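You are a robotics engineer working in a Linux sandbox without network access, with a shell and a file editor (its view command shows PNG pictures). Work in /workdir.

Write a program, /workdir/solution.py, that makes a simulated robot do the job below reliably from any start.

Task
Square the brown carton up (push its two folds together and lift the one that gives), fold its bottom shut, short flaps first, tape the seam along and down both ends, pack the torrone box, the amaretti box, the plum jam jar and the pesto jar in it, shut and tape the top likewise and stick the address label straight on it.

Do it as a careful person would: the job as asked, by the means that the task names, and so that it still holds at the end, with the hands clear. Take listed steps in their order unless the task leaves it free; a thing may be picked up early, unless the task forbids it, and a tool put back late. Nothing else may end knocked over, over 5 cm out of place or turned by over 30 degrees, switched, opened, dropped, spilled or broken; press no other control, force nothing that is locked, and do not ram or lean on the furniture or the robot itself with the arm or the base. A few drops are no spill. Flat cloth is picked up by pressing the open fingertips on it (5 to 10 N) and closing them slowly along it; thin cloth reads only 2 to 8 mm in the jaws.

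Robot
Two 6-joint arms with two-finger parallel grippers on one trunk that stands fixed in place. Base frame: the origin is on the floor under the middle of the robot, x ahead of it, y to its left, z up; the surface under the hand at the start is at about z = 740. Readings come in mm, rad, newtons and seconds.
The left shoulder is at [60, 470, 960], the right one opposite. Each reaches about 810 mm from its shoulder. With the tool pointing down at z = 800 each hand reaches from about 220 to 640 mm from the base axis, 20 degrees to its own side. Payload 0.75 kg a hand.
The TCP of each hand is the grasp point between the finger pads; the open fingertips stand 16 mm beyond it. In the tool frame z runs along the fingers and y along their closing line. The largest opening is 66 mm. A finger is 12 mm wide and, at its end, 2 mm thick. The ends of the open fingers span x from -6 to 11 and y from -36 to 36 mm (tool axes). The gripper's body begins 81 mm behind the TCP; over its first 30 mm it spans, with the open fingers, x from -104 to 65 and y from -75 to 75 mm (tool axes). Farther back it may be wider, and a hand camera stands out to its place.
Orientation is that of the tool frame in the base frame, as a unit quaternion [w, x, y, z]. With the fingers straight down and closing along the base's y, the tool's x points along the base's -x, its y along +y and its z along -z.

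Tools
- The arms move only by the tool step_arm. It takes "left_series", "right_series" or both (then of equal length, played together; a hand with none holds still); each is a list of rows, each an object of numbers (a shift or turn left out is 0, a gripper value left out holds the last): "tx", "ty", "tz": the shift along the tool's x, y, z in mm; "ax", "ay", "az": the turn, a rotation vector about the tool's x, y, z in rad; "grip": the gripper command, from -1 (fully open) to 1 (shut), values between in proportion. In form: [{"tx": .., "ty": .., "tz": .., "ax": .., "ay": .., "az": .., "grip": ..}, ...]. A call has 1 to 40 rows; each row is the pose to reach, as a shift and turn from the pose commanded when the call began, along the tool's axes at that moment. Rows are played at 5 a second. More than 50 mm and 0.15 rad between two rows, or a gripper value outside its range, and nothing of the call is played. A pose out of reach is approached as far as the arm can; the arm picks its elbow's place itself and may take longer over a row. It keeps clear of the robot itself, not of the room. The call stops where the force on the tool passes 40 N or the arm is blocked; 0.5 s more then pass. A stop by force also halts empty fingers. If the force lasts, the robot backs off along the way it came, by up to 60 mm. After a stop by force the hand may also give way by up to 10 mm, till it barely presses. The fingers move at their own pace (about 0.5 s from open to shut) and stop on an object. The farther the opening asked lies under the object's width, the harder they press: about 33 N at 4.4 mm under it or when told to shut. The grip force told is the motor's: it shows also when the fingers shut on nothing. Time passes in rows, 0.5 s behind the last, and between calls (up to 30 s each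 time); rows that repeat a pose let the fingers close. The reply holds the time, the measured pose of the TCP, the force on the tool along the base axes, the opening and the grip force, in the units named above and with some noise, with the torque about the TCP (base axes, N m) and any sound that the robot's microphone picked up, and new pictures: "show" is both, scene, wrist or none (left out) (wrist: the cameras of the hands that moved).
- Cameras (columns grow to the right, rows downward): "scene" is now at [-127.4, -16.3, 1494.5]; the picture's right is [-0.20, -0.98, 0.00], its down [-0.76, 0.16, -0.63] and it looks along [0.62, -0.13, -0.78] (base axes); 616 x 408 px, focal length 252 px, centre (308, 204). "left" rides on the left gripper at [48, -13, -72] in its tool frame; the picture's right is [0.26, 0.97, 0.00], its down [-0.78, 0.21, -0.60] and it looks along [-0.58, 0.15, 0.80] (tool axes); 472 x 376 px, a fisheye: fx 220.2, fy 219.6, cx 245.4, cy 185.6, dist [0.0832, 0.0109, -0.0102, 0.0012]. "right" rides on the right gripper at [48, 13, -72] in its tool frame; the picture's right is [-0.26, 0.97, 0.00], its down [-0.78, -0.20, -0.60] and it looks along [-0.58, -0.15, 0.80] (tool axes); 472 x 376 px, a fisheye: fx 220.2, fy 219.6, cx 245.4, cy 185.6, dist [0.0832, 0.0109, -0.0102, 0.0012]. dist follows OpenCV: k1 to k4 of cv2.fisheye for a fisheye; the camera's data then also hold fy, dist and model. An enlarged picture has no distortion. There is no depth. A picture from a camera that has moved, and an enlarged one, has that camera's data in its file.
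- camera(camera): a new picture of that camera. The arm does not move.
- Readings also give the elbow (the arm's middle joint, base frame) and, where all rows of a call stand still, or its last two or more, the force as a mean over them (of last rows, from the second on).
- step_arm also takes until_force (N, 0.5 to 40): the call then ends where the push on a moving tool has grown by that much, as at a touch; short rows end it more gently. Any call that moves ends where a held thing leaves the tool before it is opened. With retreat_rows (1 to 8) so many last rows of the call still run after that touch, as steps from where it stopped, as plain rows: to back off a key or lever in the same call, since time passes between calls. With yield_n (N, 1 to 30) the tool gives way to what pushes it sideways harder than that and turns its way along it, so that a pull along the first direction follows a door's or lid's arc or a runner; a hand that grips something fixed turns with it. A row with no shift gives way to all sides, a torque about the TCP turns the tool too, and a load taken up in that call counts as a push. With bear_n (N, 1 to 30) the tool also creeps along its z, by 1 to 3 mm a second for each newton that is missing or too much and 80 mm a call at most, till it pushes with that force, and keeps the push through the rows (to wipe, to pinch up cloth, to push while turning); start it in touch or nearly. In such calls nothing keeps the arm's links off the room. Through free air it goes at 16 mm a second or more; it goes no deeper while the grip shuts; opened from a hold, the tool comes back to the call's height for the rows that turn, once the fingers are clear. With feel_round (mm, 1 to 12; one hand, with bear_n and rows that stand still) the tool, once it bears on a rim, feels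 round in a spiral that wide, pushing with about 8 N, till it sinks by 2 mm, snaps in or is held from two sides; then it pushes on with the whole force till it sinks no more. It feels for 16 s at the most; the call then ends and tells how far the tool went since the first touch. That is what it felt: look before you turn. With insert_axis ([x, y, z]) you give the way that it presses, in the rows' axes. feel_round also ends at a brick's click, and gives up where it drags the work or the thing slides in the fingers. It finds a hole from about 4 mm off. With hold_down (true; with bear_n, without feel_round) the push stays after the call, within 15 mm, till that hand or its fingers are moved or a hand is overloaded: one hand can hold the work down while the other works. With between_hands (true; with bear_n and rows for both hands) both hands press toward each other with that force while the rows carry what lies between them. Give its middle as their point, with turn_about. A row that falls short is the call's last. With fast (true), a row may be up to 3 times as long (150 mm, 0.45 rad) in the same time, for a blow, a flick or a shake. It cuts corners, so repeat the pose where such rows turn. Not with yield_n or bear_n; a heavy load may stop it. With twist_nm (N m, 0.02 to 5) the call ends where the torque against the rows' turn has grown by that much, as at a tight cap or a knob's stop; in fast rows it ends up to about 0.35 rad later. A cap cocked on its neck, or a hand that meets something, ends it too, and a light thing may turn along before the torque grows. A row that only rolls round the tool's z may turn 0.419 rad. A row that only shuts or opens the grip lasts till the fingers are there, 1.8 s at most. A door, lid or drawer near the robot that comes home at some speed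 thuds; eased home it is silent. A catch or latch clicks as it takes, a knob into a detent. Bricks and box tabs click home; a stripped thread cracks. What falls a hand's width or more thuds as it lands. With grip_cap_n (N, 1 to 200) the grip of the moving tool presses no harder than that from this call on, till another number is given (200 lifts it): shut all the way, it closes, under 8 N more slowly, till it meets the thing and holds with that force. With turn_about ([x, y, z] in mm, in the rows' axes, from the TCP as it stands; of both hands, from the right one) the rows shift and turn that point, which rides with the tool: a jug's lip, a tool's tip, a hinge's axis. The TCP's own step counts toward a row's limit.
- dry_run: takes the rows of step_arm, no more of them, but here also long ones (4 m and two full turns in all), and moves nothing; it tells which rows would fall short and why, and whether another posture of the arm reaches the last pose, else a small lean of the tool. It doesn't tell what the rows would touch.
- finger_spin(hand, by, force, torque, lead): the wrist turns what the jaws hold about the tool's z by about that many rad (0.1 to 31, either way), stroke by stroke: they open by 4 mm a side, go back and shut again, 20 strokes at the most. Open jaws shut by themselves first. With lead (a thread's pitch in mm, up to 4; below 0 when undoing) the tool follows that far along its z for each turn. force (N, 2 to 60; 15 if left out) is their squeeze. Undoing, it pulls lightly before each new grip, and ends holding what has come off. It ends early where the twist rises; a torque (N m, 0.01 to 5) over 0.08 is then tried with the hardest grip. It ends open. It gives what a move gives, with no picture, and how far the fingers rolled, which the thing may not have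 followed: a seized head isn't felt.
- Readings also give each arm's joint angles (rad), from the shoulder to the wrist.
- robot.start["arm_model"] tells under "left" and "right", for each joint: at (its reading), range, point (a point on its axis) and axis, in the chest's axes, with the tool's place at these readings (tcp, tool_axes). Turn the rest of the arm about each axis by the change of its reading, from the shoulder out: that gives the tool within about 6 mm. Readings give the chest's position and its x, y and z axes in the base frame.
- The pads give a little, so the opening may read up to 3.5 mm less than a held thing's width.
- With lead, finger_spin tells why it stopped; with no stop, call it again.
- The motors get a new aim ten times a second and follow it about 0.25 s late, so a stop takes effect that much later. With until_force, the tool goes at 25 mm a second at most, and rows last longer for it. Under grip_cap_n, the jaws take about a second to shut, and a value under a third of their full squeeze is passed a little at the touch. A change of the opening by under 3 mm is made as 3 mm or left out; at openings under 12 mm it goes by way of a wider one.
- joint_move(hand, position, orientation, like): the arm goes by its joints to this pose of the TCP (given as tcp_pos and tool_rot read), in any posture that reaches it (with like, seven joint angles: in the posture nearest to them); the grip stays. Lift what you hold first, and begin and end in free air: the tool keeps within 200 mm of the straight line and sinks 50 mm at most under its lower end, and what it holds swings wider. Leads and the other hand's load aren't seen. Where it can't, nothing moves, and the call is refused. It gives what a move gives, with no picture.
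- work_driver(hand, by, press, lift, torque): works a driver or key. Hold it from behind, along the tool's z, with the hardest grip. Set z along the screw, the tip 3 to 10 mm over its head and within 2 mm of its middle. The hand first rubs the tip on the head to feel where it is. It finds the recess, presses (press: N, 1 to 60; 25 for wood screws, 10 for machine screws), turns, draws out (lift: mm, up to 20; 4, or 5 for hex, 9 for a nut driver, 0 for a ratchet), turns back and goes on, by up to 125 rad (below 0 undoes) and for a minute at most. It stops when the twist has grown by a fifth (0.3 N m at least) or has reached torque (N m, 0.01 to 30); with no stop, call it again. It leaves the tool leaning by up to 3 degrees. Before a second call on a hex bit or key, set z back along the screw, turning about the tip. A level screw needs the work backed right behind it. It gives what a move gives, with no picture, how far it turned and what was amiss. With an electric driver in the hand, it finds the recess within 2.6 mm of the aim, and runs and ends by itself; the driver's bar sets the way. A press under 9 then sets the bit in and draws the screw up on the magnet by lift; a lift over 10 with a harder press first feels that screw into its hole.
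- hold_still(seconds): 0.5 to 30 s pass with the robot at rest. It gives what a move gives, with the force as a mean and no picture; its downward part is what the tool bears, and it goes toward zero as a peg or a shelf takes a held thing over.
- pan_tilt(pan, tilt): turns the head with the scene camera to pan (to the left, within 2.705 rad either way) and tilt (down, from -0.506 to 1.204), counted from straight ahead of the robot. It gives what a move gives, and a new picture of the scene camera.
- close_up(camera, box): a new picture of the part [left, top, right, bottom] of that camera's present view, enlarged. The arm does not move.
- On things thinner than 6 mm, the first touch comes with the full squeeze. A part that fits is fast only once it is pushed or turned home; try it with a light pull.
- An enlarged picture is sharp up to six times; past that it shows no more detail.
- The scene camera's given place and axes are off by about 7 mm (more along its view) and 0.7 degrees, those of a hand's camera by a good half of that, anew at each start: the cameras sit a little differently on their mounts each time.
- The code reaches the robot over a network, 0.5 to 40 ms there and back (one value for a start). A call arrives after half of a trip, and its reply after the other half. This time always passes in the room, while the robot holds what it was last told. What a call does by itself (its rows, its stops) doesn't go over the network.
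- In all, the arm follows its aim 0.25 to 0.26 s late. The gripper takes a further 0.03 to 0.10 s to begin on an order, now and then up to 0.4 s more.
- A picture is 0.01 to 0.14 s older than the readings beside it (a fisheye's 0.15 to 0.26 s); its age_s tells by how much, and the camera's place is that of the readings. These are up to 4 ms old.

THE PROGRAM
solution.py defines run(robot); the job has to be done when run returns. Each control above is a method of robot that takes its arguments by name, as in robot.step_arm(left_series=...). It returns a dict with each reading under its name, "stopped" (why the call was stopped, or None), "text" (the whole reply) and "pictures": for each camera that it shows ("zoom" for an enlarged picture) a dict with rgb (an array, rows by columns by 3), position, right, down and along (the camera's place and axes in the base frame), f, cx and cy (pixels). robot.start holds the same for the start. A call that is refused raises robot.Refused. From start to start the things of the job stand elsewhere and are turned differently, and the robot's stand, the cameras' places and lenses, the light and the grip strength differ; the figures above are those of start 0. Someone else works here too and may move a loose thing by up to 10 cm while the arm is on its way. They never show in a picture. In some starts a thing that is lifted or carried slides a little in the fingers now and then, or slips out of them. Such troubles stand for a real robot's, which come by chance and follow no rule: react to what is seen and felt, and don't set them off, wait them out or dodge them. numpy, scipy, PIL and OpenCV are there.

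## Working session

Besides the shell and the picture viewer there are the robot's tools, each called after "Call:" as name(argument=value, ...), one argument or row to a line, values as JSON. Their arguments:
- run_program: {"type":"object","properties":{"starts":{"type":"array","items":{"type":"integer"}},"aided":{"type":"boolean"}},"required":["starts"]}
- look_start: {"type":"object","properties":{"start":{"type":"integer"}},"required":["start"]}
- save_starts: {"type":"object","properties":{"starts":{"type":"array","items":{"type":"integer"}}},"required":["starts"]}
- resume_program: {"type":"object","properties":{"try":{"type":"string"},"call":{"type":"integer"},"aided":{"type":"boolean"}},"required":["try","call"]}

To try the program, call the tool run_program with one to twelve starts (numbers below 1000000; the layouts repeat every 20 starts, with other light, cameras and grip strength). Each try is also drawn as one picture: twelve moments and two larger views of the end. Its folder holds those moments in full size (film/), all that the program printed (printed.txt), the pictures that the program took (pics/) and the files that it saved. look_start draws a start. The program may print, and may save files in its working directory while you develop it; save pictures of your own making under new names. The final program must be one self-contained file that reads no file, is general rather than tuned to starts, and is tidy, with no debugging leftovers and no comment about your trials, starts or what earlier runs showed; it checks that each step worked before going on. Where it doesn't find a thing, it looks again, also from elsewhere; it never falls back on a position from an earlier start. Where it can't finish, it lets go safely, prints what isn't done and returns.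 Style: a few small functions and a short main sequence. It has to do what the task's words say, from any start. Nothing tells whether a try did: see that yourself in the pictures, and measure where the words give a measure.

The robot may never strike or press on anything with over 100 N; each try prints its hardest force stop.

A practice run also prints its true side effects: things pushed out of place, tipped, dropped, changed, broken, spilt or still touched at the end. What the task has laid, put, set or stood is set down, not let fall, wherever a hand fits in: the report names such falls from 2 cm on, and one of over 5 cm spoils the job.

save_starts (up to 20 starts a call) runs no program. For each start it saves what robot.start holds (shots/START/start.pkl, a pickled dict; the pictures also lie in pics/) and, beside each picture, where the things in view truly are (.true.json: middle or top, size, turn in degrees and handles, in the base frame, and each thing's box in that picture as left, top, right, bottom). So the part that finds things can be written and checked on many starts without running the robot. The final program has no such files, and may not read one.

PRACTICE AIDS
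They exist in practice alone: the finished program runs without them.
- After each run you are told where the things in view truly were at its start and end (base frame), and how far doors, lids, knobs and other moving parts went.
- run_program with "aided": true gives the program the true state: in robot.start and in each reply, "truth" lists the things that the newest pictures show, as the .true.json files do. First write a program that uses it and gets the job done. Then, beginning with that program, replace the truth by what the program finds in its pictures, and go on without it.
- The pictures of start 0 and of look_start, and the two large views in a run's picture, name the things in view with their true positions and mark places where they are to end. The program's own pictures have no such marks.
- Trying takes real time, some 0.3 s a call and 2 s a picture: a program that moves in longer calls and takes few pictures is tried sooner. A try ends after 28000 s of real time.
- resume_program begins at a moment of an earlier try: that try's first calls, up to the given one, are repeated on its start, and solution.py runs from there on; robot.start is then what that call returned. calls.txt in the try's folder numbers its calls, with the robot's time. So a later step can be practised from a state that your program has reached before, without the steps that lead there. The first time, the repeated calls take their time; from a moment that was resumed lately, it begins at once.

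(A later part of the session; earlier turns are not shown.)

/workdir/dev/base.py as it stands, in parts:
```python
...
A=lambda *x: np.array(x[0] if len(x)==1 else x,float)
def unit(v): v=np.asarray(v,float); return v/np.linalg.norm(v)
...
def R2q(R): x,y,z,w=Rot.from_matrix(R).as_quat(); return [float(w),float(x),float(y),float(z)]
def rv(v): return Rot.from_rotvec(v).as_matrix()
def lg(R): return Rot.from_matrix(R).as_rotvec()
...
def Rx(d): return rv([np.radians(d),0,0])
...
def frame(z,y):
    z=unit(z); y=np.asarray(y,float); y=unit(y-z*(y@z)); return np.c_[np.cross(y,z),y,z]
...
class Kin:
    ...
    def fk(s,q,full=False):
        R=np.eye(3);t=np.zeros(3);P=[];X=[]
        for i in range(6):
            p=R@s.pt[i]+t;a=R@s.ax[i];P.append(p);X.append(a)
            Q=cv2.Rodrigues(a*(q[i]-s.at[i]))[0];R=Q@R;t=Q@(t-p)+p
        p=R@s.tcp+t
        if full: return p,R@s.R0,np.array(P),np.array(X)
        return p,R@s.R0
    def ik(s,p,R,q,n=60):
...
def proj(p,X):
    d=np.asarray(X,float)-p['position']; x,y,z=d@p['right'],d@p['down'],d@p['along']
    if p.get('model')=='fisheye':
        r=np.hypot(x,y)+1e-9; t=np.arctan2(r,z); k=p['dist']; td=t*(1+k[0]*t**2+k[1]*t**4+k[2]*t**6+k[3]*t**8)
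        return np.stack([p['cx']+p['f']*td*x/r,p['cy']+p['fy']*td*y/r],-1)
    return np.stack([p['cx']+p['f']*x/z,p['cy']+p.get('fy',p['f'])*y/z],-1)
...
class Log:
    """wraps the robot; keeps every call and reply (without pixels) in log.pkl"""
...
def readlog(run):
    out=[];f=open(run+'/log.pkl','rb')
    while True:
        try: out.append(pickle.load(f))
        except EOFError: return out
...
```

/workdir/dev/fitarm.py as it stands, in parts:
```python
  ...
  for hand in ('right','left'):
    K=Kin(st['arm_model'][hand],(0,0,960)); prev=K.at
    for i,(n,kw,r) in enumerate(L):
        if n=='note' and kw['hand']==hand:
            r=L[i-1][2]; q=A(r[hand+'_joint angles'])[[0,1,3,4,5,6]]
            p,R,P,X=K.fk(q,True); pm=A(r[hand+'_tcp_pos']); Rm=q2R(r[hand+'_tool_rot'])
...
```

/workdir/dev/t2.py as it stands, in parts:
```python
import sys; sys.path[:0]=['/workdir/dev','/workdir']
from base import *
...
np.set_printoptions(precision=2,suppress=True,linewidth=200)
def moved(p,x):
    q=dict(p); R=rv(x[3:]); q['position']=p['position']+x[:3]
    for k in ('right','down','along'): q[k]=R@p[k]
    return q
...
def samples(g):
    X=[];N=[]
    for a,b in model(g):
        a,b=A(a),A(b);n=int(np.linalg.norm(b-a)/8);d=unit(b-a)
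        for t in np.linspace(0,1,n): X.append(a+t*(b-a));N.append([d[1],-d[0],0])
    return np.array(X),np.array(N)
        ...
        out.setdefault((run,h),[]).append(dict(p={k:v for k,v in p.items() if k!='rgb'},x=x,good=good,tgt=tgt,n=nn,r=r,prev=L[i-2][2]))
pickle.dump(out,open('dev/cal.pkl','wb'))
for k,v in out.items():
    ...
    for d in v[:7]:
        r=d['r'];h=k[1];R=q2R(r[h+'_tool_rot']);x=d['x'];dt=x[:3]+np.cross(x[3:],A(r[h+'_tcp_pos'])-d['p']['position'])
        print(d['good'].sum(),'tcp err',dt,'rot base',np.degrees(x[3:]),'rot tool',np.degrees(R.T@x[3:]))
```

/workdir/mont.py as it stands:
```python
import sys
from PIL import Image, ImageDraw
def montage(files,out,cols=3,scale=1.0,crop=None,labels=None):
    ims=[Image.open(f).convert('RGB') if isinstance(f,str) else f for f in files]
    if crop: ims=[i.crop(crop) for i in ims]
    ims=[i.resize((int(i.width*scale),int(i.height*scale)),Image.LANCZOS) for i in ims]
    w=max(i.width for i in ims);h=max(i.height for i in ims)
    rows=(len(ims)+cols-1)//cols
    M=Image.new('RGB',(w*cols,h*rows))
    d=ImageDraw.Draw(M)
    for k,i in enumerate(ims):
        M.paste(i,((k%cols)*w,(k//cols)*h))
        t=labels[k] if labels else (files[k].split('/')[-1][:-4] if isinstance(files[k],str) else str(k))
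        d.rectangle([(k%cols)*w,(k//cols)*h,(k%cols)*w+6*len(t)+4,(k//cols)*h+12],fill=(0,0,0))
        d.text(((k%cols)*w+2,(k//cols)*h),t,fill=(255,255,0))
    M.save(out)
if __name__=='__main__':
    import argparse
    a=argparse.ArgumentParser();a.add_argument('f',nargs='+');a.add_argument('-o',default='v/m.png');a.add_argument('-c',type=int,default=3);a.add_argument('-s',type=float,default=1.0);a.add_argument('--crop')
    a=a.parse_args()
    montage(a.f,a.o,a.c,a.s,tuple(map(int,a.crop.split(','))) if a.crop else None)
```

```bash
cd /workdir; cat > dev/t3.py <<'E'
import sys; sys.path[:0]=['/workdir/dev','/workdir']
from base import *
from scipy.optimize import least_squares
src=open('dev/t2.py').read(); exec(src[src.index('def moved'):src.index('def fit')])
np.set_printoptions(precision=2,suppress=True,linewidth=200)
out=pickle.load(open('dev/cal.pkl','rb'))
X0,N0=samples(np.zeros(8)); B=np.array([np.sum((samples(np.eye(8)[i]*0.01)[0]-X0)*N0,1)*100 for i in range(8)]) if all(len(samples(np.eye(8)[i]*0.01)[0])==len(X0) for i in range(8)) else None
for (run,h),v in out.items():
    K=Kin(readlog(run)[0][2]['arm_model'][h])
    for d in v:
        q=A(d['r'][h+'_joint angles'])[[0,1,3,4,5,6]]; p,R,P,X=K.fk(q,True); d['q']=q;d['P']=P;d['X']=X;d['R']=R;d['tcp']=p
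        pts=[P[2],P[4],p-R[:,2]*110-R[:,0]*15]; own=[2,4,6]; m=[1.2,1.0,0.8]
        d['G']=sum(mm*9.81*np.array([-np.cross(X[j],(c-P[j])/1000)[2] if j<o else 0 for j in range(6)]) for c,o,mm in zip(pts,own,m))
        d['mv']=np.sign(q-A(d['prev'][h+'_joint angles'])[[0,1,3,4,5,6]])
    for name,feat in (('off',lambda d:[np.ones(6)]),('off+flex',lambda d:[np.ones(6),d['G']]),('off+flex+sgn',lambda d:[np.ones(6),d['G'],np.tanh(d['G']/0.05)]),('off+flex+mv',lambda d:[np.ones(6),d['G'],d['mv']]),('off+flex+gain',lambda d:[np.ones(6),d['G'],d['q']])):
        nf=len(feat(v[0]))
        def delta(d,x):
            dq=np.radians((x[14:].reshape(nf,6)*np.array(feat(d))).sum(0))
            w=dq@d['X']+d['R']@np.radians(x[3:6]); t=dq@np.cross(d['X'],d['p']['position']-d['P'])+d['R']@x[:3]
            return np.r_[t,w]
        def f(x):
            r=[np.sum((proj(moved(d['p'],delta(d,x)),(X0+N0*(x[6:14]@B)[:,None])[d['good']])-d['tgt'][d['good']])*d['n'][d['good']],1) for d in v]
            return np.r_[np.concatenate(r),x[:3]/3,x[3:6]/0.4,x[6:14]/1,x[14:]/3]
        r=least_squares(f,np.zeros(14+6*nf),loss='soft_l1',f_scale=0.5); x=r.x
        print(run[-7:],h,name,'cost %.0f med %.2f'%(r.cost,np.median(np.abs(r.fun))),'cam',x[:6],'g',x[6:14].round(1) if name=='off+flex' else '');
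        if name!='off': print('    ',*x[14:].reshape(nf,6))
E
python3 dev/t3.py
```

```text
_start4 right off cost 161 med 0.23 cam [ 1.02  3.26  2.53 -0.13  0.28 -0.01] g 
_start4 right off+flex cost 161 med 0.23 cam [ 0.95  3.23  2.84 -0.13  0.28 -0.01] g [ 7.9  7.5 -0.8  0.4 -4.7 -3.1  2.1  2.7]
     [-0.14 -0.61  0.04  0.76  1.71  1.94] [ 0.    0.01  0.03  0.1   0.02 -0.59]
_start4 right off+flex+sgn cost 157 med 0.23 cam [ 1.06  3.13  3.03 -0.14  0.27 -0.01] g 
     [-0.15 -0.28 -0.01  0.76  1.72  1.94] [ 0.    0.01  0.03  0.2  -0.16 -2.83] [ 0.   -0.28 -0.01 -0.03  0.04  0.14]
_start4 right off+flex+mv cost 153 med 0.23 cam [ 0.68  3.13  2.76 -0.14  0.32  0.  ] g 
     [-0.18 -0.53  0.22  0.77  1.72  1.91] [ 0.    0.01 -0.02  0.07 -0.05 -0.85] [-0.01 -0.04 -0.04 -0.01 -0.02  0.03]
_start4 right off+flex+gain cost 147 med 0.22 cam [ 0.87  3.58  1.76 -0.1   0.22 -0.01] g 
     [-0.01 -0.11 -0.06  0.77  1.19  1.95] [-0.   -0.02 -0.04  0.82  0.33 -0.54] [-0.23  0.08  0.1   0.59  0.3   0.01]
_start4 left off cost 174 med 0.27 cam [ 3.32  0.84 -1.26  0.26 -0.01 -0.03] g 
_start4 left off+flex cost 149 med 0.24 cam [ 2.57  0.95 -0.76  0.28  0.08 -0.02] g [ 2.7  2.2 -0.8  2.6  0.8  1.4  4.8  5.8]
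     [ 0.33 -1.12  0.48 -0.98 -0.13 -0.76] [-0.    0.04  0.03  0.22  0.01 -0.29]
_start4 left off+flex+sgn cost 148 med 0.24 cam [ 2.52  0.98 -0.64  0.29  0.09 -0.02] g 
     [ 0.33 -0.56  0.25 -0.98 -0.13 -0.74] [-0.    0.04  0.02  0.05  0.03  1.21] [ 0.   -0.56  0.25  0.06  0.   -0.1 ]
_start4 left off+flex+mv cost 144 med 0.24 cam [ 2.67  1.07 -1.12  0.3   0.09 -0.02] g 
     [ 0.34 -1.13  0.54 -0.99 -0.12 -0.75] [0.   0.05 0.01 0.19 0.02 0.05] [-0.01 -0.   -0.    0.01  0.01 -0.05]
_start4 left off+flex+gain cost 129 med 0.22 cam [ 2.77  0.95 -1.12  0.28  0.04 -0.02] g 
     [-0.05 -1.32  2.09 -1.04 -0.13 -0.86] [ 0.    0.02 -0.14  0.35  0.19  0.26] [ 0.32  0.1  -0.2   0.07  0.07 -0.03]
start24 right off cost 140 med 0.23 cam [-0.58 -1.1  -3.91  0.19  0.23  0.03] g 
start24 right off+flex cost 137 med 0.21 cam [-0.53 -1.21 -4.19  0.18  0.23  0.03] g [ 7.7  7.2 -0.9  0.3 -4.2 -2.6  3.   3.7]
     [-0.13 -0.39  0.54  0.7   1.67  1.75] [-0.    0.   -0.1   0.    0.05 -0.6 ]
start24 right off+flex+sgn cost 136 med 0.21 cam [-0.45 -1.26 -4.08  0.18  0.22  0.03] g 
     [-0.14 -0.18  0.25  0.69  1.68  1.74] [ 0.   -0.   -0.1   0.06 -0.07 -2.48] [-0.   -0.18  0.25 -0.02  0.03  0.12]
start24 right off+flex+mv cost 131 med 0.21 cam [-0.92 -1.35 -4.12  0.17  0.28  0.03] g 
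     [-0.19 -0.38  0.81  0.71  1.68  1.7 ] [ 0.    0.   -0.16  0.03 -0.02 -0.46] [-0.04 -0.04 -0.02 -0.01 -0.02 -0.01]
start24 right off+flex+gain cost 129 med 0.20 cam [-0.71 -1.08 -4.87  0.19  0.21  0.03] g 
     [0.01 0.02 0.49 0.71 1.32 1.75] [ 0.   -0.02 -0.14  0.41  0.27 -0.31] [-0.25  0.05  0.04  0.32  0.19 -0.01]
start24 left off cost 205 med 0.30 cam [-1.86  1.73 -6.44  0.    0.21 -0.01] g 
start24 left off+flex cost 177 med 0.27 cam [-2.35  1.91 -6.58  0.04  0.29 -0.02] g [ 3.2  2.2 -1.6  1.7  0.5  1.   5.1  6. ]
     [ 0.33 -0.97  0.35 -1.03 -0.15 -0.47] [ 0.    0.04  0.04 -0.03 -0.12  0.27]
start24 left off+flex+sgn cost 174 med 0.27 cam [-2.4   1.97 -6.43  0.05  0.31 -0.02] g 
     [ 0.34 -0.48  0.19 -1.03 -0.15 -0.46] [-0.    0.04  0.03 -0.28 -0.13  3.15] [-0.   -0.48  0.19  0.08  0.01 -0.19]
start24 left off+flex+mv cost 170 med 0.27 cam [-2.27  1.97 -6.73  0.06  0.3  -0.01] g 
     [ 0.34 -0.99  0.38 -1.05 -0.13 -0.48] [-0.    0.04  0.03 -0.01 -0.1   0.24] [ 0.   -0.03 -0.01  0.01  0.01 -0.08]
start24 left off+flex+gain cost 156 med 0.25 cam [-2.16  1.95 -6.58  0.05  0.28 -0.01] g 
     [-0.15 -1.3   1.78 -1.09 -0.08 -0.54] [ 0.    0.02 -0.09  0.01 -0.03  1.04] [ 0.43  0.23 -0.14  0.    0.03 -0.04]
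```

```bash
cd /workdir; cat > dev/fitarm.py <<'E'
import sys; sys.path.insert(0,'/workdir/dev')
from base import *
np.set_printoptions(precision=2,suppress=True,linewidth=200)
D=[]
for run in sys.argv[1:]:
  L=readlog(run); st=L[0][2]
  for hand in ('right','left'):
    K=Kin(st['arm_model'][hand],(0,0,960)); prev=K.at
    for i,(n,kw,r) in enumerate(L):
        if n=='note' and kw['hand']==hand:
            r=L[i-1][2]; q=A(r[hand+'_joint angles'])[[0,1,3,4,5,6]]
            p,R,P,X=K.fk(q,True)
            qc,e=K.ik(kw['p'],kw['R'],q)
            pts=[P[2],P[4],p-R[:,2]*110-R[:,0]*15]; own=[2,4,6]; m=[1.2,1.0,0.8]
            G=sum(mm*9.81*np.array([-np.cross(X[j],(c-P[j])/1000)[2] if j<o else 0 for j in range(6)]) for c,o,mm in zip(pts,own,m))
            kind=0 if L[i-1][0]=='joint_move' else len(L[i-1][1][hand+'_series'])
            D.append((1000*(qc-q),1000*(qc-prev),G,kind)); prev=qc
E,M,G,kind=[np.array([d[k] for d in D]) for k in range(4)]
for kd in (0,1,3):
  for j in range(6):
    ok=(np.abs(M[:,j])>25)&(kind==kd); s=np.sign(M[ok,j]); g=G[ok,j]
    Mx=np.c_[g,s,s*np.abs(g)]; c=np.linalg.lstsq(np.r_[Mx,np.eye(3)*0.1],np.r_[E[ok,j],0,0,0],rcond=None)[0]
    print(kd,j,ok.sum(),c,'res',np.std(E[ok,j]-Mx@c).round(2),'G',g.min().round(2),g.max().round(2))
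E
python3 dev/fitarm.py runs/005_start4 runs/005_start24
python3 - <<'E'
s=open('/workdir/dev/t3.py').read()
s=s.replace("for name,feat in (","for name,feat in [").replace(",('off+flex',lambda",",][:1]+[('off+flex',lambda").replace("d['q']])):","d['q']])][:0]:")
s=s.replace("x[6:14]/1,","x[6:14]/1,[100*(x[6]-x[11]),100*(x[7]-x[10]),100*(x[9]-x[13]),100*(x[8]-x[12])],").replace("if name!='off': print","print").replace("if name=='off+flex' else ''","")
open('/workdir/dev/t4.py','w').write(s)
E
python3 dev/t4.py
```

```text
0 0 78 [0.   4.93 0.  ] res 2.13 G 0.0 0.0
0 1 80 [-1.88  5.83  0.59] res 2.02 G 3.34 12.42
0 2 86 [-1.81  1.27  1.28] res 2.84 G 4.27 5.69
0 3 84 [-11.31   2.51   3.08] res 3.25 G -0.46 0.26
0 4 86 [-10.21   1.95  -0.35] res 3.21 G -0.27 0.4
0 5 88 [-23.07   7.32  17.14] res 3.88 G -0.07 0.07
1 0 60 [0.   4.41 0.  ] res 2.0 G 0.0 0.0
1 1 56 [-1.85  5.42  0.85] res 2.11 G 3.59 12.46
1 2 58 [-2.23 -0.63  2.27] res 2.76 G 4.03 5.7
1 3 66 [-14.16   5.71  -1.01] res 3.86 G -0.44 0.3
1 4 70 [-7.8   5.47 -3.74] res 3.02 G -0.33 0.37
1 5 56 [  3.39   8.63 -10.18] res 3.82 G -0.07 0.05
3 0 46 [0.   3.65 0.  ] res 2.57 G 0.0 0.0
3 1 64 [-1.94  0.82  1.28] res 2.19 G 3.7 12.88
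3 2 64 [-2.15  9.14 -0.19] res 4.44 G 3.81 5.65
3 3 76 [-13.31   0.78   7.32] res 2.95 G -0.45 0.33
3 4 62 [-11.64   3.27  -3.17] res 3.95 G -0.33 0.4
3 5 66 [-16.77   6.81   6.22] res 3.41 G -0.08 0.05
_start4 right off cost 305 med 0.42 cam [ 0.65  2.39  2.94 -0.2   0.35  0.01] g [2.5 1.4 0.6 1.7 1.4 2.5 0.6 1.7]
     [-0.57 -0.2  -0.41  0.6   1.79  1.61]
_start4 left off cost 186 med 0.30 cam [ 3.4   0.86 -1.32  0.27 -0.01 -0.02] g [2.3 1.9 3.2 4.4 1.9 2.3 3.2 4.4]
     [ 0.35 -0.37  0.18 -0.99 -0.02 -0.76]
start24 right off cost 278 med 0.39 cam [-1.23 -1.99 -3.77  0.13  0.34  0.02] g [2.4 1.3 0.7 1.8 1.3 2.4 0.7 1.8]
     [-0.57 -0.1  -0.44  0.54  1.73  1.45]
start24 left off cost 216 med 0.31 cam [-1.72  1.71 -6.27  0.    0.21  0.  ] g [2.4 1.8 3.4 4.4 1.8 2.4 3.4 4.4]
     [ 0.31 -0.36  0.12 -0.99 -0.02 -0.48]
```

```bash
cd /workdir; cat > dev/t4.py <<'E'
import sys; sys.path[:0]=['/workdir/dev','/workdir']
from base import *
from scipy.optimize import least_squares
src=open('dev/t2.py').read(); exec(src[src.index('def moved'):src.index('def fit')])
np.set_printoptions(precision=2,suppress=True,linewidth=200)
out=pickle.load(open('dev/cal.pkl','rb'))
X0,N0=samples(np.zeros(8)); B=np.array([np.sum((samples(np.eye(8)[i]*0.01)[0]-X0)*N0,1)*100 for i in range(8)])
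for (run,h),v in out.items():
    K=Kin(readlog(run)[0][2]['arm_model'][h])
    for d in v:
        q=A(d['r'][h+'_joint angles'])[[0,1,3,4,5,6]]; p,R,P,X=K.fk(q,True); d['q']=q;d['P']=P;d['X']=X;d['R']=R;d['tcp']=p
    for name,w in (('base',[10,.01,.01,.01]),('base+tilt',[10,1,.01,.01]),('links',[.01,.01,5,.01]),('gain',[.01,.01,.01,1]),('all',[10,1,5,1])):
        def delta(d,x):
            dq=np.radians(x[14:20]+x[28:34]*(d['q']-K.at)); c=d['p']['position'];P=d['P']
            tl=np.radians(np.r_[x[23:25],0])
            w=dq@d['X']+d['R']@np.radians(x[3:6])+tl; t=dq@np.cross(d['X'],c-P)+d['R']@x[:3]+x[20:23]+np.cross(tl,c-P[0])+x[25]*unit(P[2]-P[1])+x[26]*unit(P[4]-P[2])+x[27]*d['X'][1]
            return np.r_[t,w]
        def f(x):
            r=[np.sum((proj(moved(d['p'],delta(d,x)),(X0+N0*(x[6:14]@B)[:,None])[d['good']])-d['tgt'][d['good']])*d['n'][d['good']],1) for d in v]
            return np.r_[np.concatenate(r),x[:3]/3,x[3:6]/0.4,x[6:14]/3,[100*(x[6]-x[11]),100*(x[7]-x[10]),100*(x[9]-x[13]),100*(x[8]-x[12])],x[14:20]/3,x[20:23]/w[0],x[23:25]/w[1],x[25:28]/w[2],x[28:34]/w[3]]
        r=least_squares(f,np.zeros(34),loss='soft_l1',f_scale=0.5); x=r.x
        print(run[-7:],h,name,'%.0f %.2f'%(r.cost,np.median(np.abs(r.fun))),'off',x[14:20],*[x[a:b] for (a,b),k in zip(((20,23),(23,25),(25,28),(28,34)),w) if k>.1])
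E
python3 dev/t4.py
```

```text
_start4 right base 153 0.22 off [-0.   -0.4   0.05  0.76  1.73  1.98] [ 6.45 -2.66 -0.13]
_start4 right base+tilt 141 0.23 off [-0.01 -0.17 -0.    0.7   1.69  1.97] [ 6.46 -3.62 -0.5 ] [0.41 0.04]
_start4 right links 181 0.27 off [-0.23 -0.38 -0.13  0.91  1.71  1.75] [-0.13  1.89 -5.35]
_start4 right gain 249 0.33 off [-0.58  0.48 -0.62  0.57  1.61  1.63] [-0.43 -0.7  -0.35  0.22 -0.06  0.01]
_start4 right all 131 0.22 off [ 0.03 -0.6   0.09  0.85  1.7   1.94] [ 8.35  1.17 -2.2 ] [0.06 0.2 ] [-2.85 -2.96 -2.65] [0.14 0.2  0.11 0.11 0.01 0.03]
_start4 left base 128 0.22 off [ 0.27  0.29 -0.15 -1.06 -0.13 -0.8 ] [-2.05 -1.08  7.01]
_start4 left base+tilt 109 0.21 off [ 0.23  0.05 -0.16 -1.05 -0.06 -0.81] [-1.99 -2.88  9.26] [0.58 0.17]
_start4 left links 151 0.24 off [ 0.27 -0.22  0.06 -1.11 -0.06 -0.77] [ 0.52 -1.39 -2.06]
_start4 left gain 145 0.24 off [ 0.12 -0.94  0.49 -1.03  0.21 -0.78] [ 0.45  0.6   0.27 -0.04  0.22 -0.01]
_start4 left all 105 0.21 off [ 0.2  -0.57  0.27 -1.04 -0.01 -0.81] [ 1.05 -7.27  6.6 ] [0.63 0.31] [-1.31 -1.84  0.38] [ 0.17  0.26  0.04 -0.02  0.04 -0.  ]
start24 right base 132 0.23 off [ 0.   -0.35  0.03  0.71  1.66  1.76] [ 6.39 -2.73  0.06]
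start24 right base+tilt 123 0.21 off [-0.01 -0.14 -0.02  0.66  1.63  1.76] [ 6.4  -3.59 -0.42] [0.35 0.04]
start24 right links 169 0.25 off [-0.26 -0.35 -0.16  0.85  1.64  1.6 ] [-0.79  1.94 -5.16]
start24 right gain 237 0.34 off [-0.67  0.46 -0.49  0.53  1.51  1.44] [-0.45 -0.63 -0.34  0.15 -0.08 -0.01]
start24 right all 116 0.20 off [-0.04 -0.36 -0.03  0.71  1.66  1.75] [ 6.7  -1.   -1.44] [0.2  0.07] [-2.6  -0.77 -1.43] [-0.02  0.32  0.2   0.09  0.04  0.01]
start24 left base 149 0.25 off [ 0.31  0.46 -0.16 -1.08 -0.2  -0.54] [-0.95 -1.21  8.17]
start24 left base+tilt 134 0.24 off [ 0.28  0.25 -0.17 -1.06 -0.13 -0.53] [-1.24 -3.36 10.17] [0.54 0.06]
start24 left links 174 0.27 off [ 0.22 -0.17  0.01 -1.15 -0.13 -0.54] [ 1.02 -1.77 -2.78]
start24 left gain 175 0.27 off [ 0.14 -1.09  0.52 -1.07  0.22 -0.57] [ 0.54  0.74  0.39  0.06  0.25 -0.03]
start24 left all 127 0.24 off [ 0.29  0.28 -0.27 -1.16 -0.14 -0.54] [ 0.48 -3.44  8.45] [0.46 0.19] [-0.3  -1.65 -1.68] [-0.01  0.05  0.08  0.08  0.04 -0.03]
```

```bash
cd /workdir; cat > dev/motion.py <<'E'
from base import *
SIX=[0,1,3,4,5,6]
CAL={'right':dict(off=[0,-.15,0,.68,1.66,1.86],t=[6.4,-3.6,-.5],tilt=[.38,.04]),'left':dict(off=[.25,.15,-.16,-1.05,-.1,-.67],t=[-1.6,-3.1,9.7],tilt=[.56,.11])}
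SAG=A(0,-1.88,-2.0,-13,-10,0)*1e-3; FRIC=A(4.3,4.2,2.0,3,3,7.3)*1e-3; LOADFRIC=A(0,.85,1.3,0,0,0)*1e-3
KEYS=('tx','ty','tz','ax','ay','az')
def grip_of(w): return float(np.clip(1-w/33,-1,1))
class Arm:
    def __init__(s,side,start):
        s.side=side; s.kin=Kin(start['arm_model'][side]); c=CAL[side]
        s.off=np.radians(c['off']); s.t=A(c['t']); s.Rb=rv(np.radians([*c['tilt'],0]))
        s.read(start); s.dirn=np.zeros(6); s.qc=s.q+s.bias(s.q,s.dirn); s.grip=-1.0 if s.width>60 else (1.0 if abs(start[side+'_finger_force'])>1.5 else grip_of(s.width))
    def read(s,r):
        s.q=A(r[s.side+'_joint angles'])[SIX]; s.force=A(r[s.side+'_wrist_force']); s.width=r[s.side+'_gripper_width']
        p,R=s.fk(s.q); s.p=p+A(r[s.side+'_tcp_pos'])-s.kin.fk(s.q)[0]; s.R=R
    def fk(s,q):
        p,R=s.kin.fk(q+s.off); o=s.kin.pt[0]; return s.Rb@(p-o)+o+s.t,s.Rb@R
    def ik(s,p,R,q):
        o=s.kin.pt[0]; q,e=s.kin.ik(s.Rb.T@(p-o-s.t)+o,s.Rb.T@R,q+s.off); return q-s.off,e
    def solutions(s,p,R):
        out=[]
        w=p-R[:,2]*200-s.kin.pt[1]; a=np.arctan2(w[1],w[0])*s.kin.ax[0][2]
        for q3 in (0,1.5,-1.5,2.9,-2.9):
            for q4 in (1,-1):
                for q5 in (-2,0,2):
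                    q,e=s.ik(p,R,A(a,0.3,1.5,q3,q4,q5))
                    if e<0.5 and not any(np.abs(q-o).max()<0.05 for o in out): out.append(q)
        return out
    def bias(s,q,d):
        p,R,P,X=s.kin.fk(q,True); G=np.zeros(6)
        for c,o,m in ((P[2],2,1.2),(P[4],4,1.0),(p-R[:,2]*110-R[:,0]*15,6,0.8)):
            G[:o]-=m*9.81e-3*np.cross(X[:o],c-P[:o])[:,2]
        return SAG*G+d*(FRIC+LOADFRIC*np.abs(G))
    def plan(s,poses,comp=1.0):
        q=s.q.copy(); d=s.dirn.copy(); out=[]
        for p,R in poses:
            q1,e=s.ik(p,R,q)
            if e>3: print('unreachable',s.side,p,round(e,1),q1.round(2).tolist())
            d=np.clip(d+(q1-q)/0.002,-1,1); q=q1; out.append((q+s.bias(q,d*comp),d))
        return out
    def rows(s,plan,grips):
        p0,R0=s.kin.fk(s.qc); out=[]
        for (qc,d),g in zip(plan,grips):
            p,R=s.kin.fk(qc); row=dict(zip(KEYS,map(float,np.r_[R0.T@(p-p0),lg(R0.T@R)])))
            if g is not None: row['grip']=float(g)
            out.append(row)
        return out
    def sync(s):
        lo,hi=s.bias(s.q,-np.ones(6)),s.bias(s.q,np.ones(6))
        e=np.clip(s.qc-s.q,lo,hi); s.dirn=(2*e-lo-hi)/(hi-lo); s.qc=s.q+e
def between(a,b,t): return a[0]+(b[0]-a[0])*t, rv(lg(b[1]@a[1].T)*t)@a[1]
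class Bot:
    def __init__(s,robot):
        s.robot=robot; s.arm={h:Arm(h,robot.start) for h in ('left','right')}; s.L,s.R=s.arm['left'],s.arm['right']; s.last=robot.start
    def read(s,r):
        s.last=r
        for a in s.arm.values(): a.read(r)
        return r
    def jump(s,h,p,R,like=None):
        a=s.arm[h]; p=A(p)
        S=a.solutions(p,R); ref=a.q if like is None else A(like)
        q=min(S,key=lambda q:np.abs((q-ref)*[1,1,1,1,1,.5]).sum()+3*np.maximum(0,np.abs(q[[3,5]])-2.6).sum())
        d=np.sign(q-a.q); qc=q+a.bias(q,d); pc,Rc=a.kin.fk(qc)
        s.read(s.robot.joint_move(hand=h,position=list(pc),orientation=R2q(Rc),like=list(np.insert(qc,2,0))))
        a.qc=qc; a.sync()
    def move(s,left=None,right=None,speed=150,turn=0.55,press=(),grip={},dwell=0,**opt):
        W={h:[(s.arm[h].p,s.arm[h].R)]+[(A(p),R) for p,R in w] for h,w in (('left',left),('right',right)) if w}
        n=max(map(len,W.values())); P={h:[] for h in W}
        for w in W.values(): w+=[w[-1]]*(n-len(w))
        for i in range(n-1):
            k=int(np.ceil(max(max(np.linalg.norm(w[i+1][0]-w[i][0])/(speed/5),np.linalg.norm(lg(w[i+1][1]@w[i][1].T))/(turn/5),0.01) for w in W.values())))
            for h,w in W.items(): P[h]+=[between(w[i],w[i+1],(j+1)/k) for j in range(k)]
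        for h in P: P[h]+=[P[h][-1]]*dwell
        plans={h:s.arm[h].plan(P[h]) for h in P}; N=len(next(iter(P.values())))
        for i in range(0,N,40):
            kw={h+'_series':s.arm[h].rows(pl[i:i+40],[grip.get(h)]*40) for h,pl in plans.items()}
            r=s.read(s.robot.step_arm(**kw,**opt))
            for h,pl in plans.items():
                a=s.arm[h]; a.qc,a.dirn=pl[i:i+40][-1]
                if r['stopped']: a.qc=a.q+a.bias(a.q,np.zeros(6))
                if h not in press: a.sync()
            if r['stopped']: break
        return r
    def settle(s,left=None,right=None,tol=1.0,**kw):
        for _ in range(3):
            T={h:[t] for h,t in (('left',left),('right',right)) if t and np.linalg.norm(s.arm[h].p-t[0])>tol}
            if not T: return
            s.move(**T,**kw)
    def go(s,left=None,right=None,tol=1.5,**kw):
        r=s.move(left,right,**kw)
        if not r['stopped']: s.settle(left and left[-1],right and right[-1],tol)
        return r
    def hand(s,h,w,**kw):
        s.read(s.robot.step_arm(**{h+'_series':[{'grip':grip_of(w)}]*kw.pop('rows',1)},**kw))
    def zoom(s,c,size,cam='scene'):
        p=s.view[cam]; u,v=proj(p,c); h=size/2*p['f']/np.linalg.norm(A(c)-p['position']); H,W=p['rgb'].shape[:2]; w=h*W/H
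        r=s.robot.close_up(camera=cam,box=[int(max(0,u-w)),int(max(0,v-h)),int(min(W,u+w)),int(min(H,v+h))]); s.truth(r); return r['pictures']['zoom']
    def head(s,pan,tilt):
        r=s.read(s.robot.pan_tilt(pan=pan,tilt=tilt)); s.view={'scene':r['pictures']['scene']}; s.truth(r)
    def cam(s,h):
        r=s.robot.camera(camera=h); s.view[h]=r['pictures'][h]; s.truth(r); return s.view[h]
    def truth(s,r):
        if not hasattr(s,'T'): s.T={}
        s.fresh=[]
        for t in r.get('truth',[]): n=t['name'].replace('brown carton','C'); s.T[n]=t; s.fresh.append(n)
    def state(s,tag=''):
        T=s.T; c=T.get('C',{})
        ab=lambda n:''.join(w[0] if w not in('back','bottom') else {'back':'k','bottom':'B'}[w] for w in n.split()[1:])
        say(tag,'t%.0f'%s.last['time'],'C' if 'C' in s.fresh else 'C?',A(c.get('centre',[])).astype(int),c.get('yaw'),c.get('tilt'),' '.join(f"{ab(n)}={T[n]['now']:.0f}" for n in sorted(s.fresh) if 'now' in T[n]),'FL',s.L.force.round(),'FR',s.R.force.round())
def say(*a):
    with open('say.txt','a') as f: print(*a,file=f)
def tipped(p,R,x=0,y=0): return A(p)-R@A(x,y,16),R
E
cat > last.sh <<'E'
#!/bin/bash
# prints the log of the newest run(s) and makes a montage of its close-ups
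R=$(ls -d /workdir/runs/*/ | sort | tail -1); echo $R; cat $R/say.txt 2>/dev/null | cut -c1-260; tail -5 $R/printed.txt | cut -c1-300
F=$(ls $R/pics/*.png | grep -v -e /000_ -e scene); [ -n "$F" ] && python3 /workdir/mont.py $F -c ${1:-3} -s ${2:-0.75} -o /workdir/v/a.png
E
chmod +x last.sh
cat > solution.py <<'E'
import sys; sys.path.insert(0,'/workdir/dev')
from motion import *
def run(robot):
    b=Bot(Log(robot)); b.head(-0.15,0.9)
    look=lambda t:(b.zoom((395,-80,800),380),b.state(t))
    RL=frame([0,0,-1],[-1,0,0]); RL=Rx(-8)@RL
    RR=Rx(25)@frame([0,0,-1],[-1,0,0])
    say(RL[:,0],RR[:,0],RR[:,2])
    b.jump('left',(380,110,880),RL); b.jump('right',(365,-320,880),RR)
    b.hand('left',36); b.hand('right',30)
    b.go([tipped((380,110,765),RL)],[tipped((365,-308,765),RR)])
    say(b.L.p-tipped((380,110,765),RL)[0],b.R.p-tipped((365,-308,765),RR)[0])
    b.go([tipped((380,110,744),RL)],[tipped((365,-308,745),RR)],speed=40)
    look('down')
    b.move([tipped((380,104,744),RL)],[tipped((365,-300,745),RR)],speed=20,press=('left','right'))
    look('touch')
    def arc(t,r=164): t=np.radians(t); return tipped((365,-135-r*np.cos(t),744+r*np.sin(t)-3),RR)
    for T in ([3,6,10],[15,20,30],[40,50,60],[70,80]):
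        b.move(right=[arc(t) for t in T],speed=40,press=('right',)); look(T[-1]); say(b.R.p-arc(T[-1])[0])
    b.move(right=[arc(t,170) for t in (60,40,20)],speed=60); look('back')
E
```

```text
(no output)
```

Call:
run_program(
  starts=[14],
  aided=true,
)

```text
start 14: the program ran to its end; ended at 30 s after 26 calls; force stops 1, the hardest at 41 N; side effects: gift cookies is still touched; picture: runs/006_start14/film.png
truly, at the start (base frame, mm): brown carton middle [395.0, -20.0, 742.0], turned -90.0 degrees; torrone box middle [360.0, 195.0, 755.0], turned -89.0 degrees; brown carton inside top [345.0, -20.0, 823.0], turned -90.0 degrees; amaretti box middle [443.0, 190.0, 758.0], turned -89.0 degrees; plum jam jar middle [271.0, 140.0, 770.0], turned -75.0 degrees; pesto jar middle [370.0, 320.0, 770.0], turned 120.0 degrees; address label middle [555.0, 190.0, 815.0], turned -90.0 degrees; brown carton left bottom flap middle [303.0, 15.0, 748.0], turned to 0.0 degrees (shut 90.0, open 0.0); brown carton front bottom flap middle [299.0, -20.0, 742.0], turned to 0.0 degrees (shut 90.0, open 0.0); brown carton back bottom flap middle [299.0, -180.0, 751.0], turned to 0.0 degrees (shut 90.0, open 0.0); brown carton left wall middle [395.0, 15.0, 748.0], turned to 2.0 degrees (shut 90.0, open 0.0); brown carton back wall middle [395.0, -180.0, 751.0], turned to 178.0 degrees (shut 90.0, open 0.0); brown carton left top flap middle [487.0, 15.0, 748.0], turned to 0.0 degrees (shut 90.0, open 0.0); brown carton front top flap middle [491.0, -20.0, 742.0], turned to 0.0 degrees (shut 90.0, open 0.0); label feeder middle [581.0, 190.0, 777.0], turned -90.0 degrees; brown carton back top flap middle [491.0, -180.0, 751.0], turned to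 0.0 degrees (shut 90.0, open 0.0)
truly, at the end (base frame, mm): brown carton middle [395.0, -20.0, 742.0], turned -90.0 degrees; torrone box middle [360.0, 198.0, 755.0], turned -89.0 degrees; brown carton inside top [345.0, -20.0, 823.0], turned -90.0 degrees; amaretti box middle [445.0, 190.0, 758.0], turned -87.0 degrees; plum jam jar middle [271.0, 140.0, 770.0], turned -75.0 degrees; pesto jar middle [370.0, 320.0, 770.0], turned 120.0 degrees; address label middle [555.0, 190.0, 815.0], turned -90.0 degrees; brown carton left wall middle [395.0, 15.0, 748.0], turned to 2.0 degrees (shut 90.0, open 0.0); brown carton right wall middle [395.0, -215.0, 745.0], turned to 2.0 degrees (shut 90.0, open 0.0); red tape gun middle [419.0, -396.0, 769.0], turned 10.0 degrees; brown carton right bottom flap middle [303.0, -215.0, 745.0], turned to -0.0 degrees (shut 90.0, open 0.0); brown carton left bottom flap middle [303.0, 15.0, 748.0], turned to 0.0 degrees (shut 90.0, open 0.0); brown carton back wall middle [395.0, -180.0, 751.0], turned to 178.0 degrees (shut 90.0, open 0.0); brown carton left top flap middle [487.0, 15.0, 748.0], turned to 0.0 degrees (shut 90.0, open 0.0); brown carton back bottom flap middle [299.0, -180.0, 751.0], turned to 0.0 degrees (shut 90.0, open 0.0); brown carton front bottom flap middle [299.0, -20.0, 742.0], turned to 0.0 degrees (shut 90.0, open 0.0)
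truly, parts that move: brown carton left bottom flap turns from 90 (shut) to 0 (open) degrees: 0 at the start, 0 to 0 on the way, 0 at the end; brown carton front bottom flap turns from 90 (shut) to 0 (open) degrees: 0 at the start, 0 to 0 on the way, 0 at the end; brown carton back bottom flap turns from 90 (shut) to 0 (open) degrees: 0 at the start, 0 to 0 on the way, 0 at the end; brown carton left wall turns from 90 (shut) to 0 (open) degrees: 2 at the start, 2 to 2 on the way, 2 at the end; brown carton back wall turns from 90 (shut) to 0 (open) degrees: 178 at the start, 178 to 178 on the way, 178 at the end; brown carton left top flap turns from 90 (shut) to 0 (open) degrees: 0 at the start, 0 to 0 on the way, 0 at the end; brown carton front top flap turns from 90 (shut) to 0 (open) degrees: 0 at the start, 0 to 0 on the way, 0 at the end; brown carton back top flap turns from 90 (shut) to 0 (open) degrees: 0 at the start, 0 to 0 on the way, 0 at the end
```

```bash
cd /workdir; ./last.sh
```

```text
/workdir/runs/006_start14/
[ 0.  -1.   0.1] [ 0.  -0.9 -0.4] [ 0.   0.4 -0.9]
[ 0.2  0.3 -0.4] [-0.3  0.4  0.4]
down t16 C [395 -20 742] -90.0 0 kBf=0 ktf=0 kw=178 fBf=0 ftf=0 lBf=0 ltf=0 lw=2 FL [-0.  1.  5.] FR [-2. -1.  3.]
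touch t17 C [395 -20 742] -90.0 0 kBf=0 kw=178 fBf=0 ftf=0 lBf=0 ltf=0 lw=2 rBf=-0 FL [-8. 12. 12.] FR [-10. -13.  25.]
10 t19 C [395 -20 742] -90.0 0 kBf=0 ktf=0 kw=178 fBf=0 ftf=0 lBf=0 ltf=0 lw=2 FL [-8. 10. 11.] FR [-2. -0. -5.]
[-0.1 -1.4 -1.3]
30 t21 C [395 -20 742] -90.0 0 kBf=0 ktf=0 kw=178 fBf=0 ftf=0 lBf=0 ltf=0 lw=2 FL [-6.  9. 11.] FR [ 0. -1. -4.]
[ 0.6 -0.6 -1. ]
60 t24 C [395 -20 742] -90.0 0 kBf=0 ktf=0 kw=178 fBf=0 ftf=0 lBf=0 ltf=0 lw=2 FL [-6.  8.  9.] FR [ 0. -2. -4.]
[ 0.8 -0.5 -0.2]
80 t26 C [395 -20 742] -90.0 0 kBf=0 ktf=0 kw=178 fBf=0 ftf=0 lBf=0 ltf=0 lw=2 FL [-5.  9. 10.] FR [-5. -5. -0.]
[ 1.6 -1.  -3. ]
back t30 C [395 -20 742] -90.0 0 kBf=0 ktf=0 kw=178 fBf=0 ftf=0 lBf=0 ltf=0 lw=2 FL [-5.  8.  8.] FR [0. 1. 2.]
```

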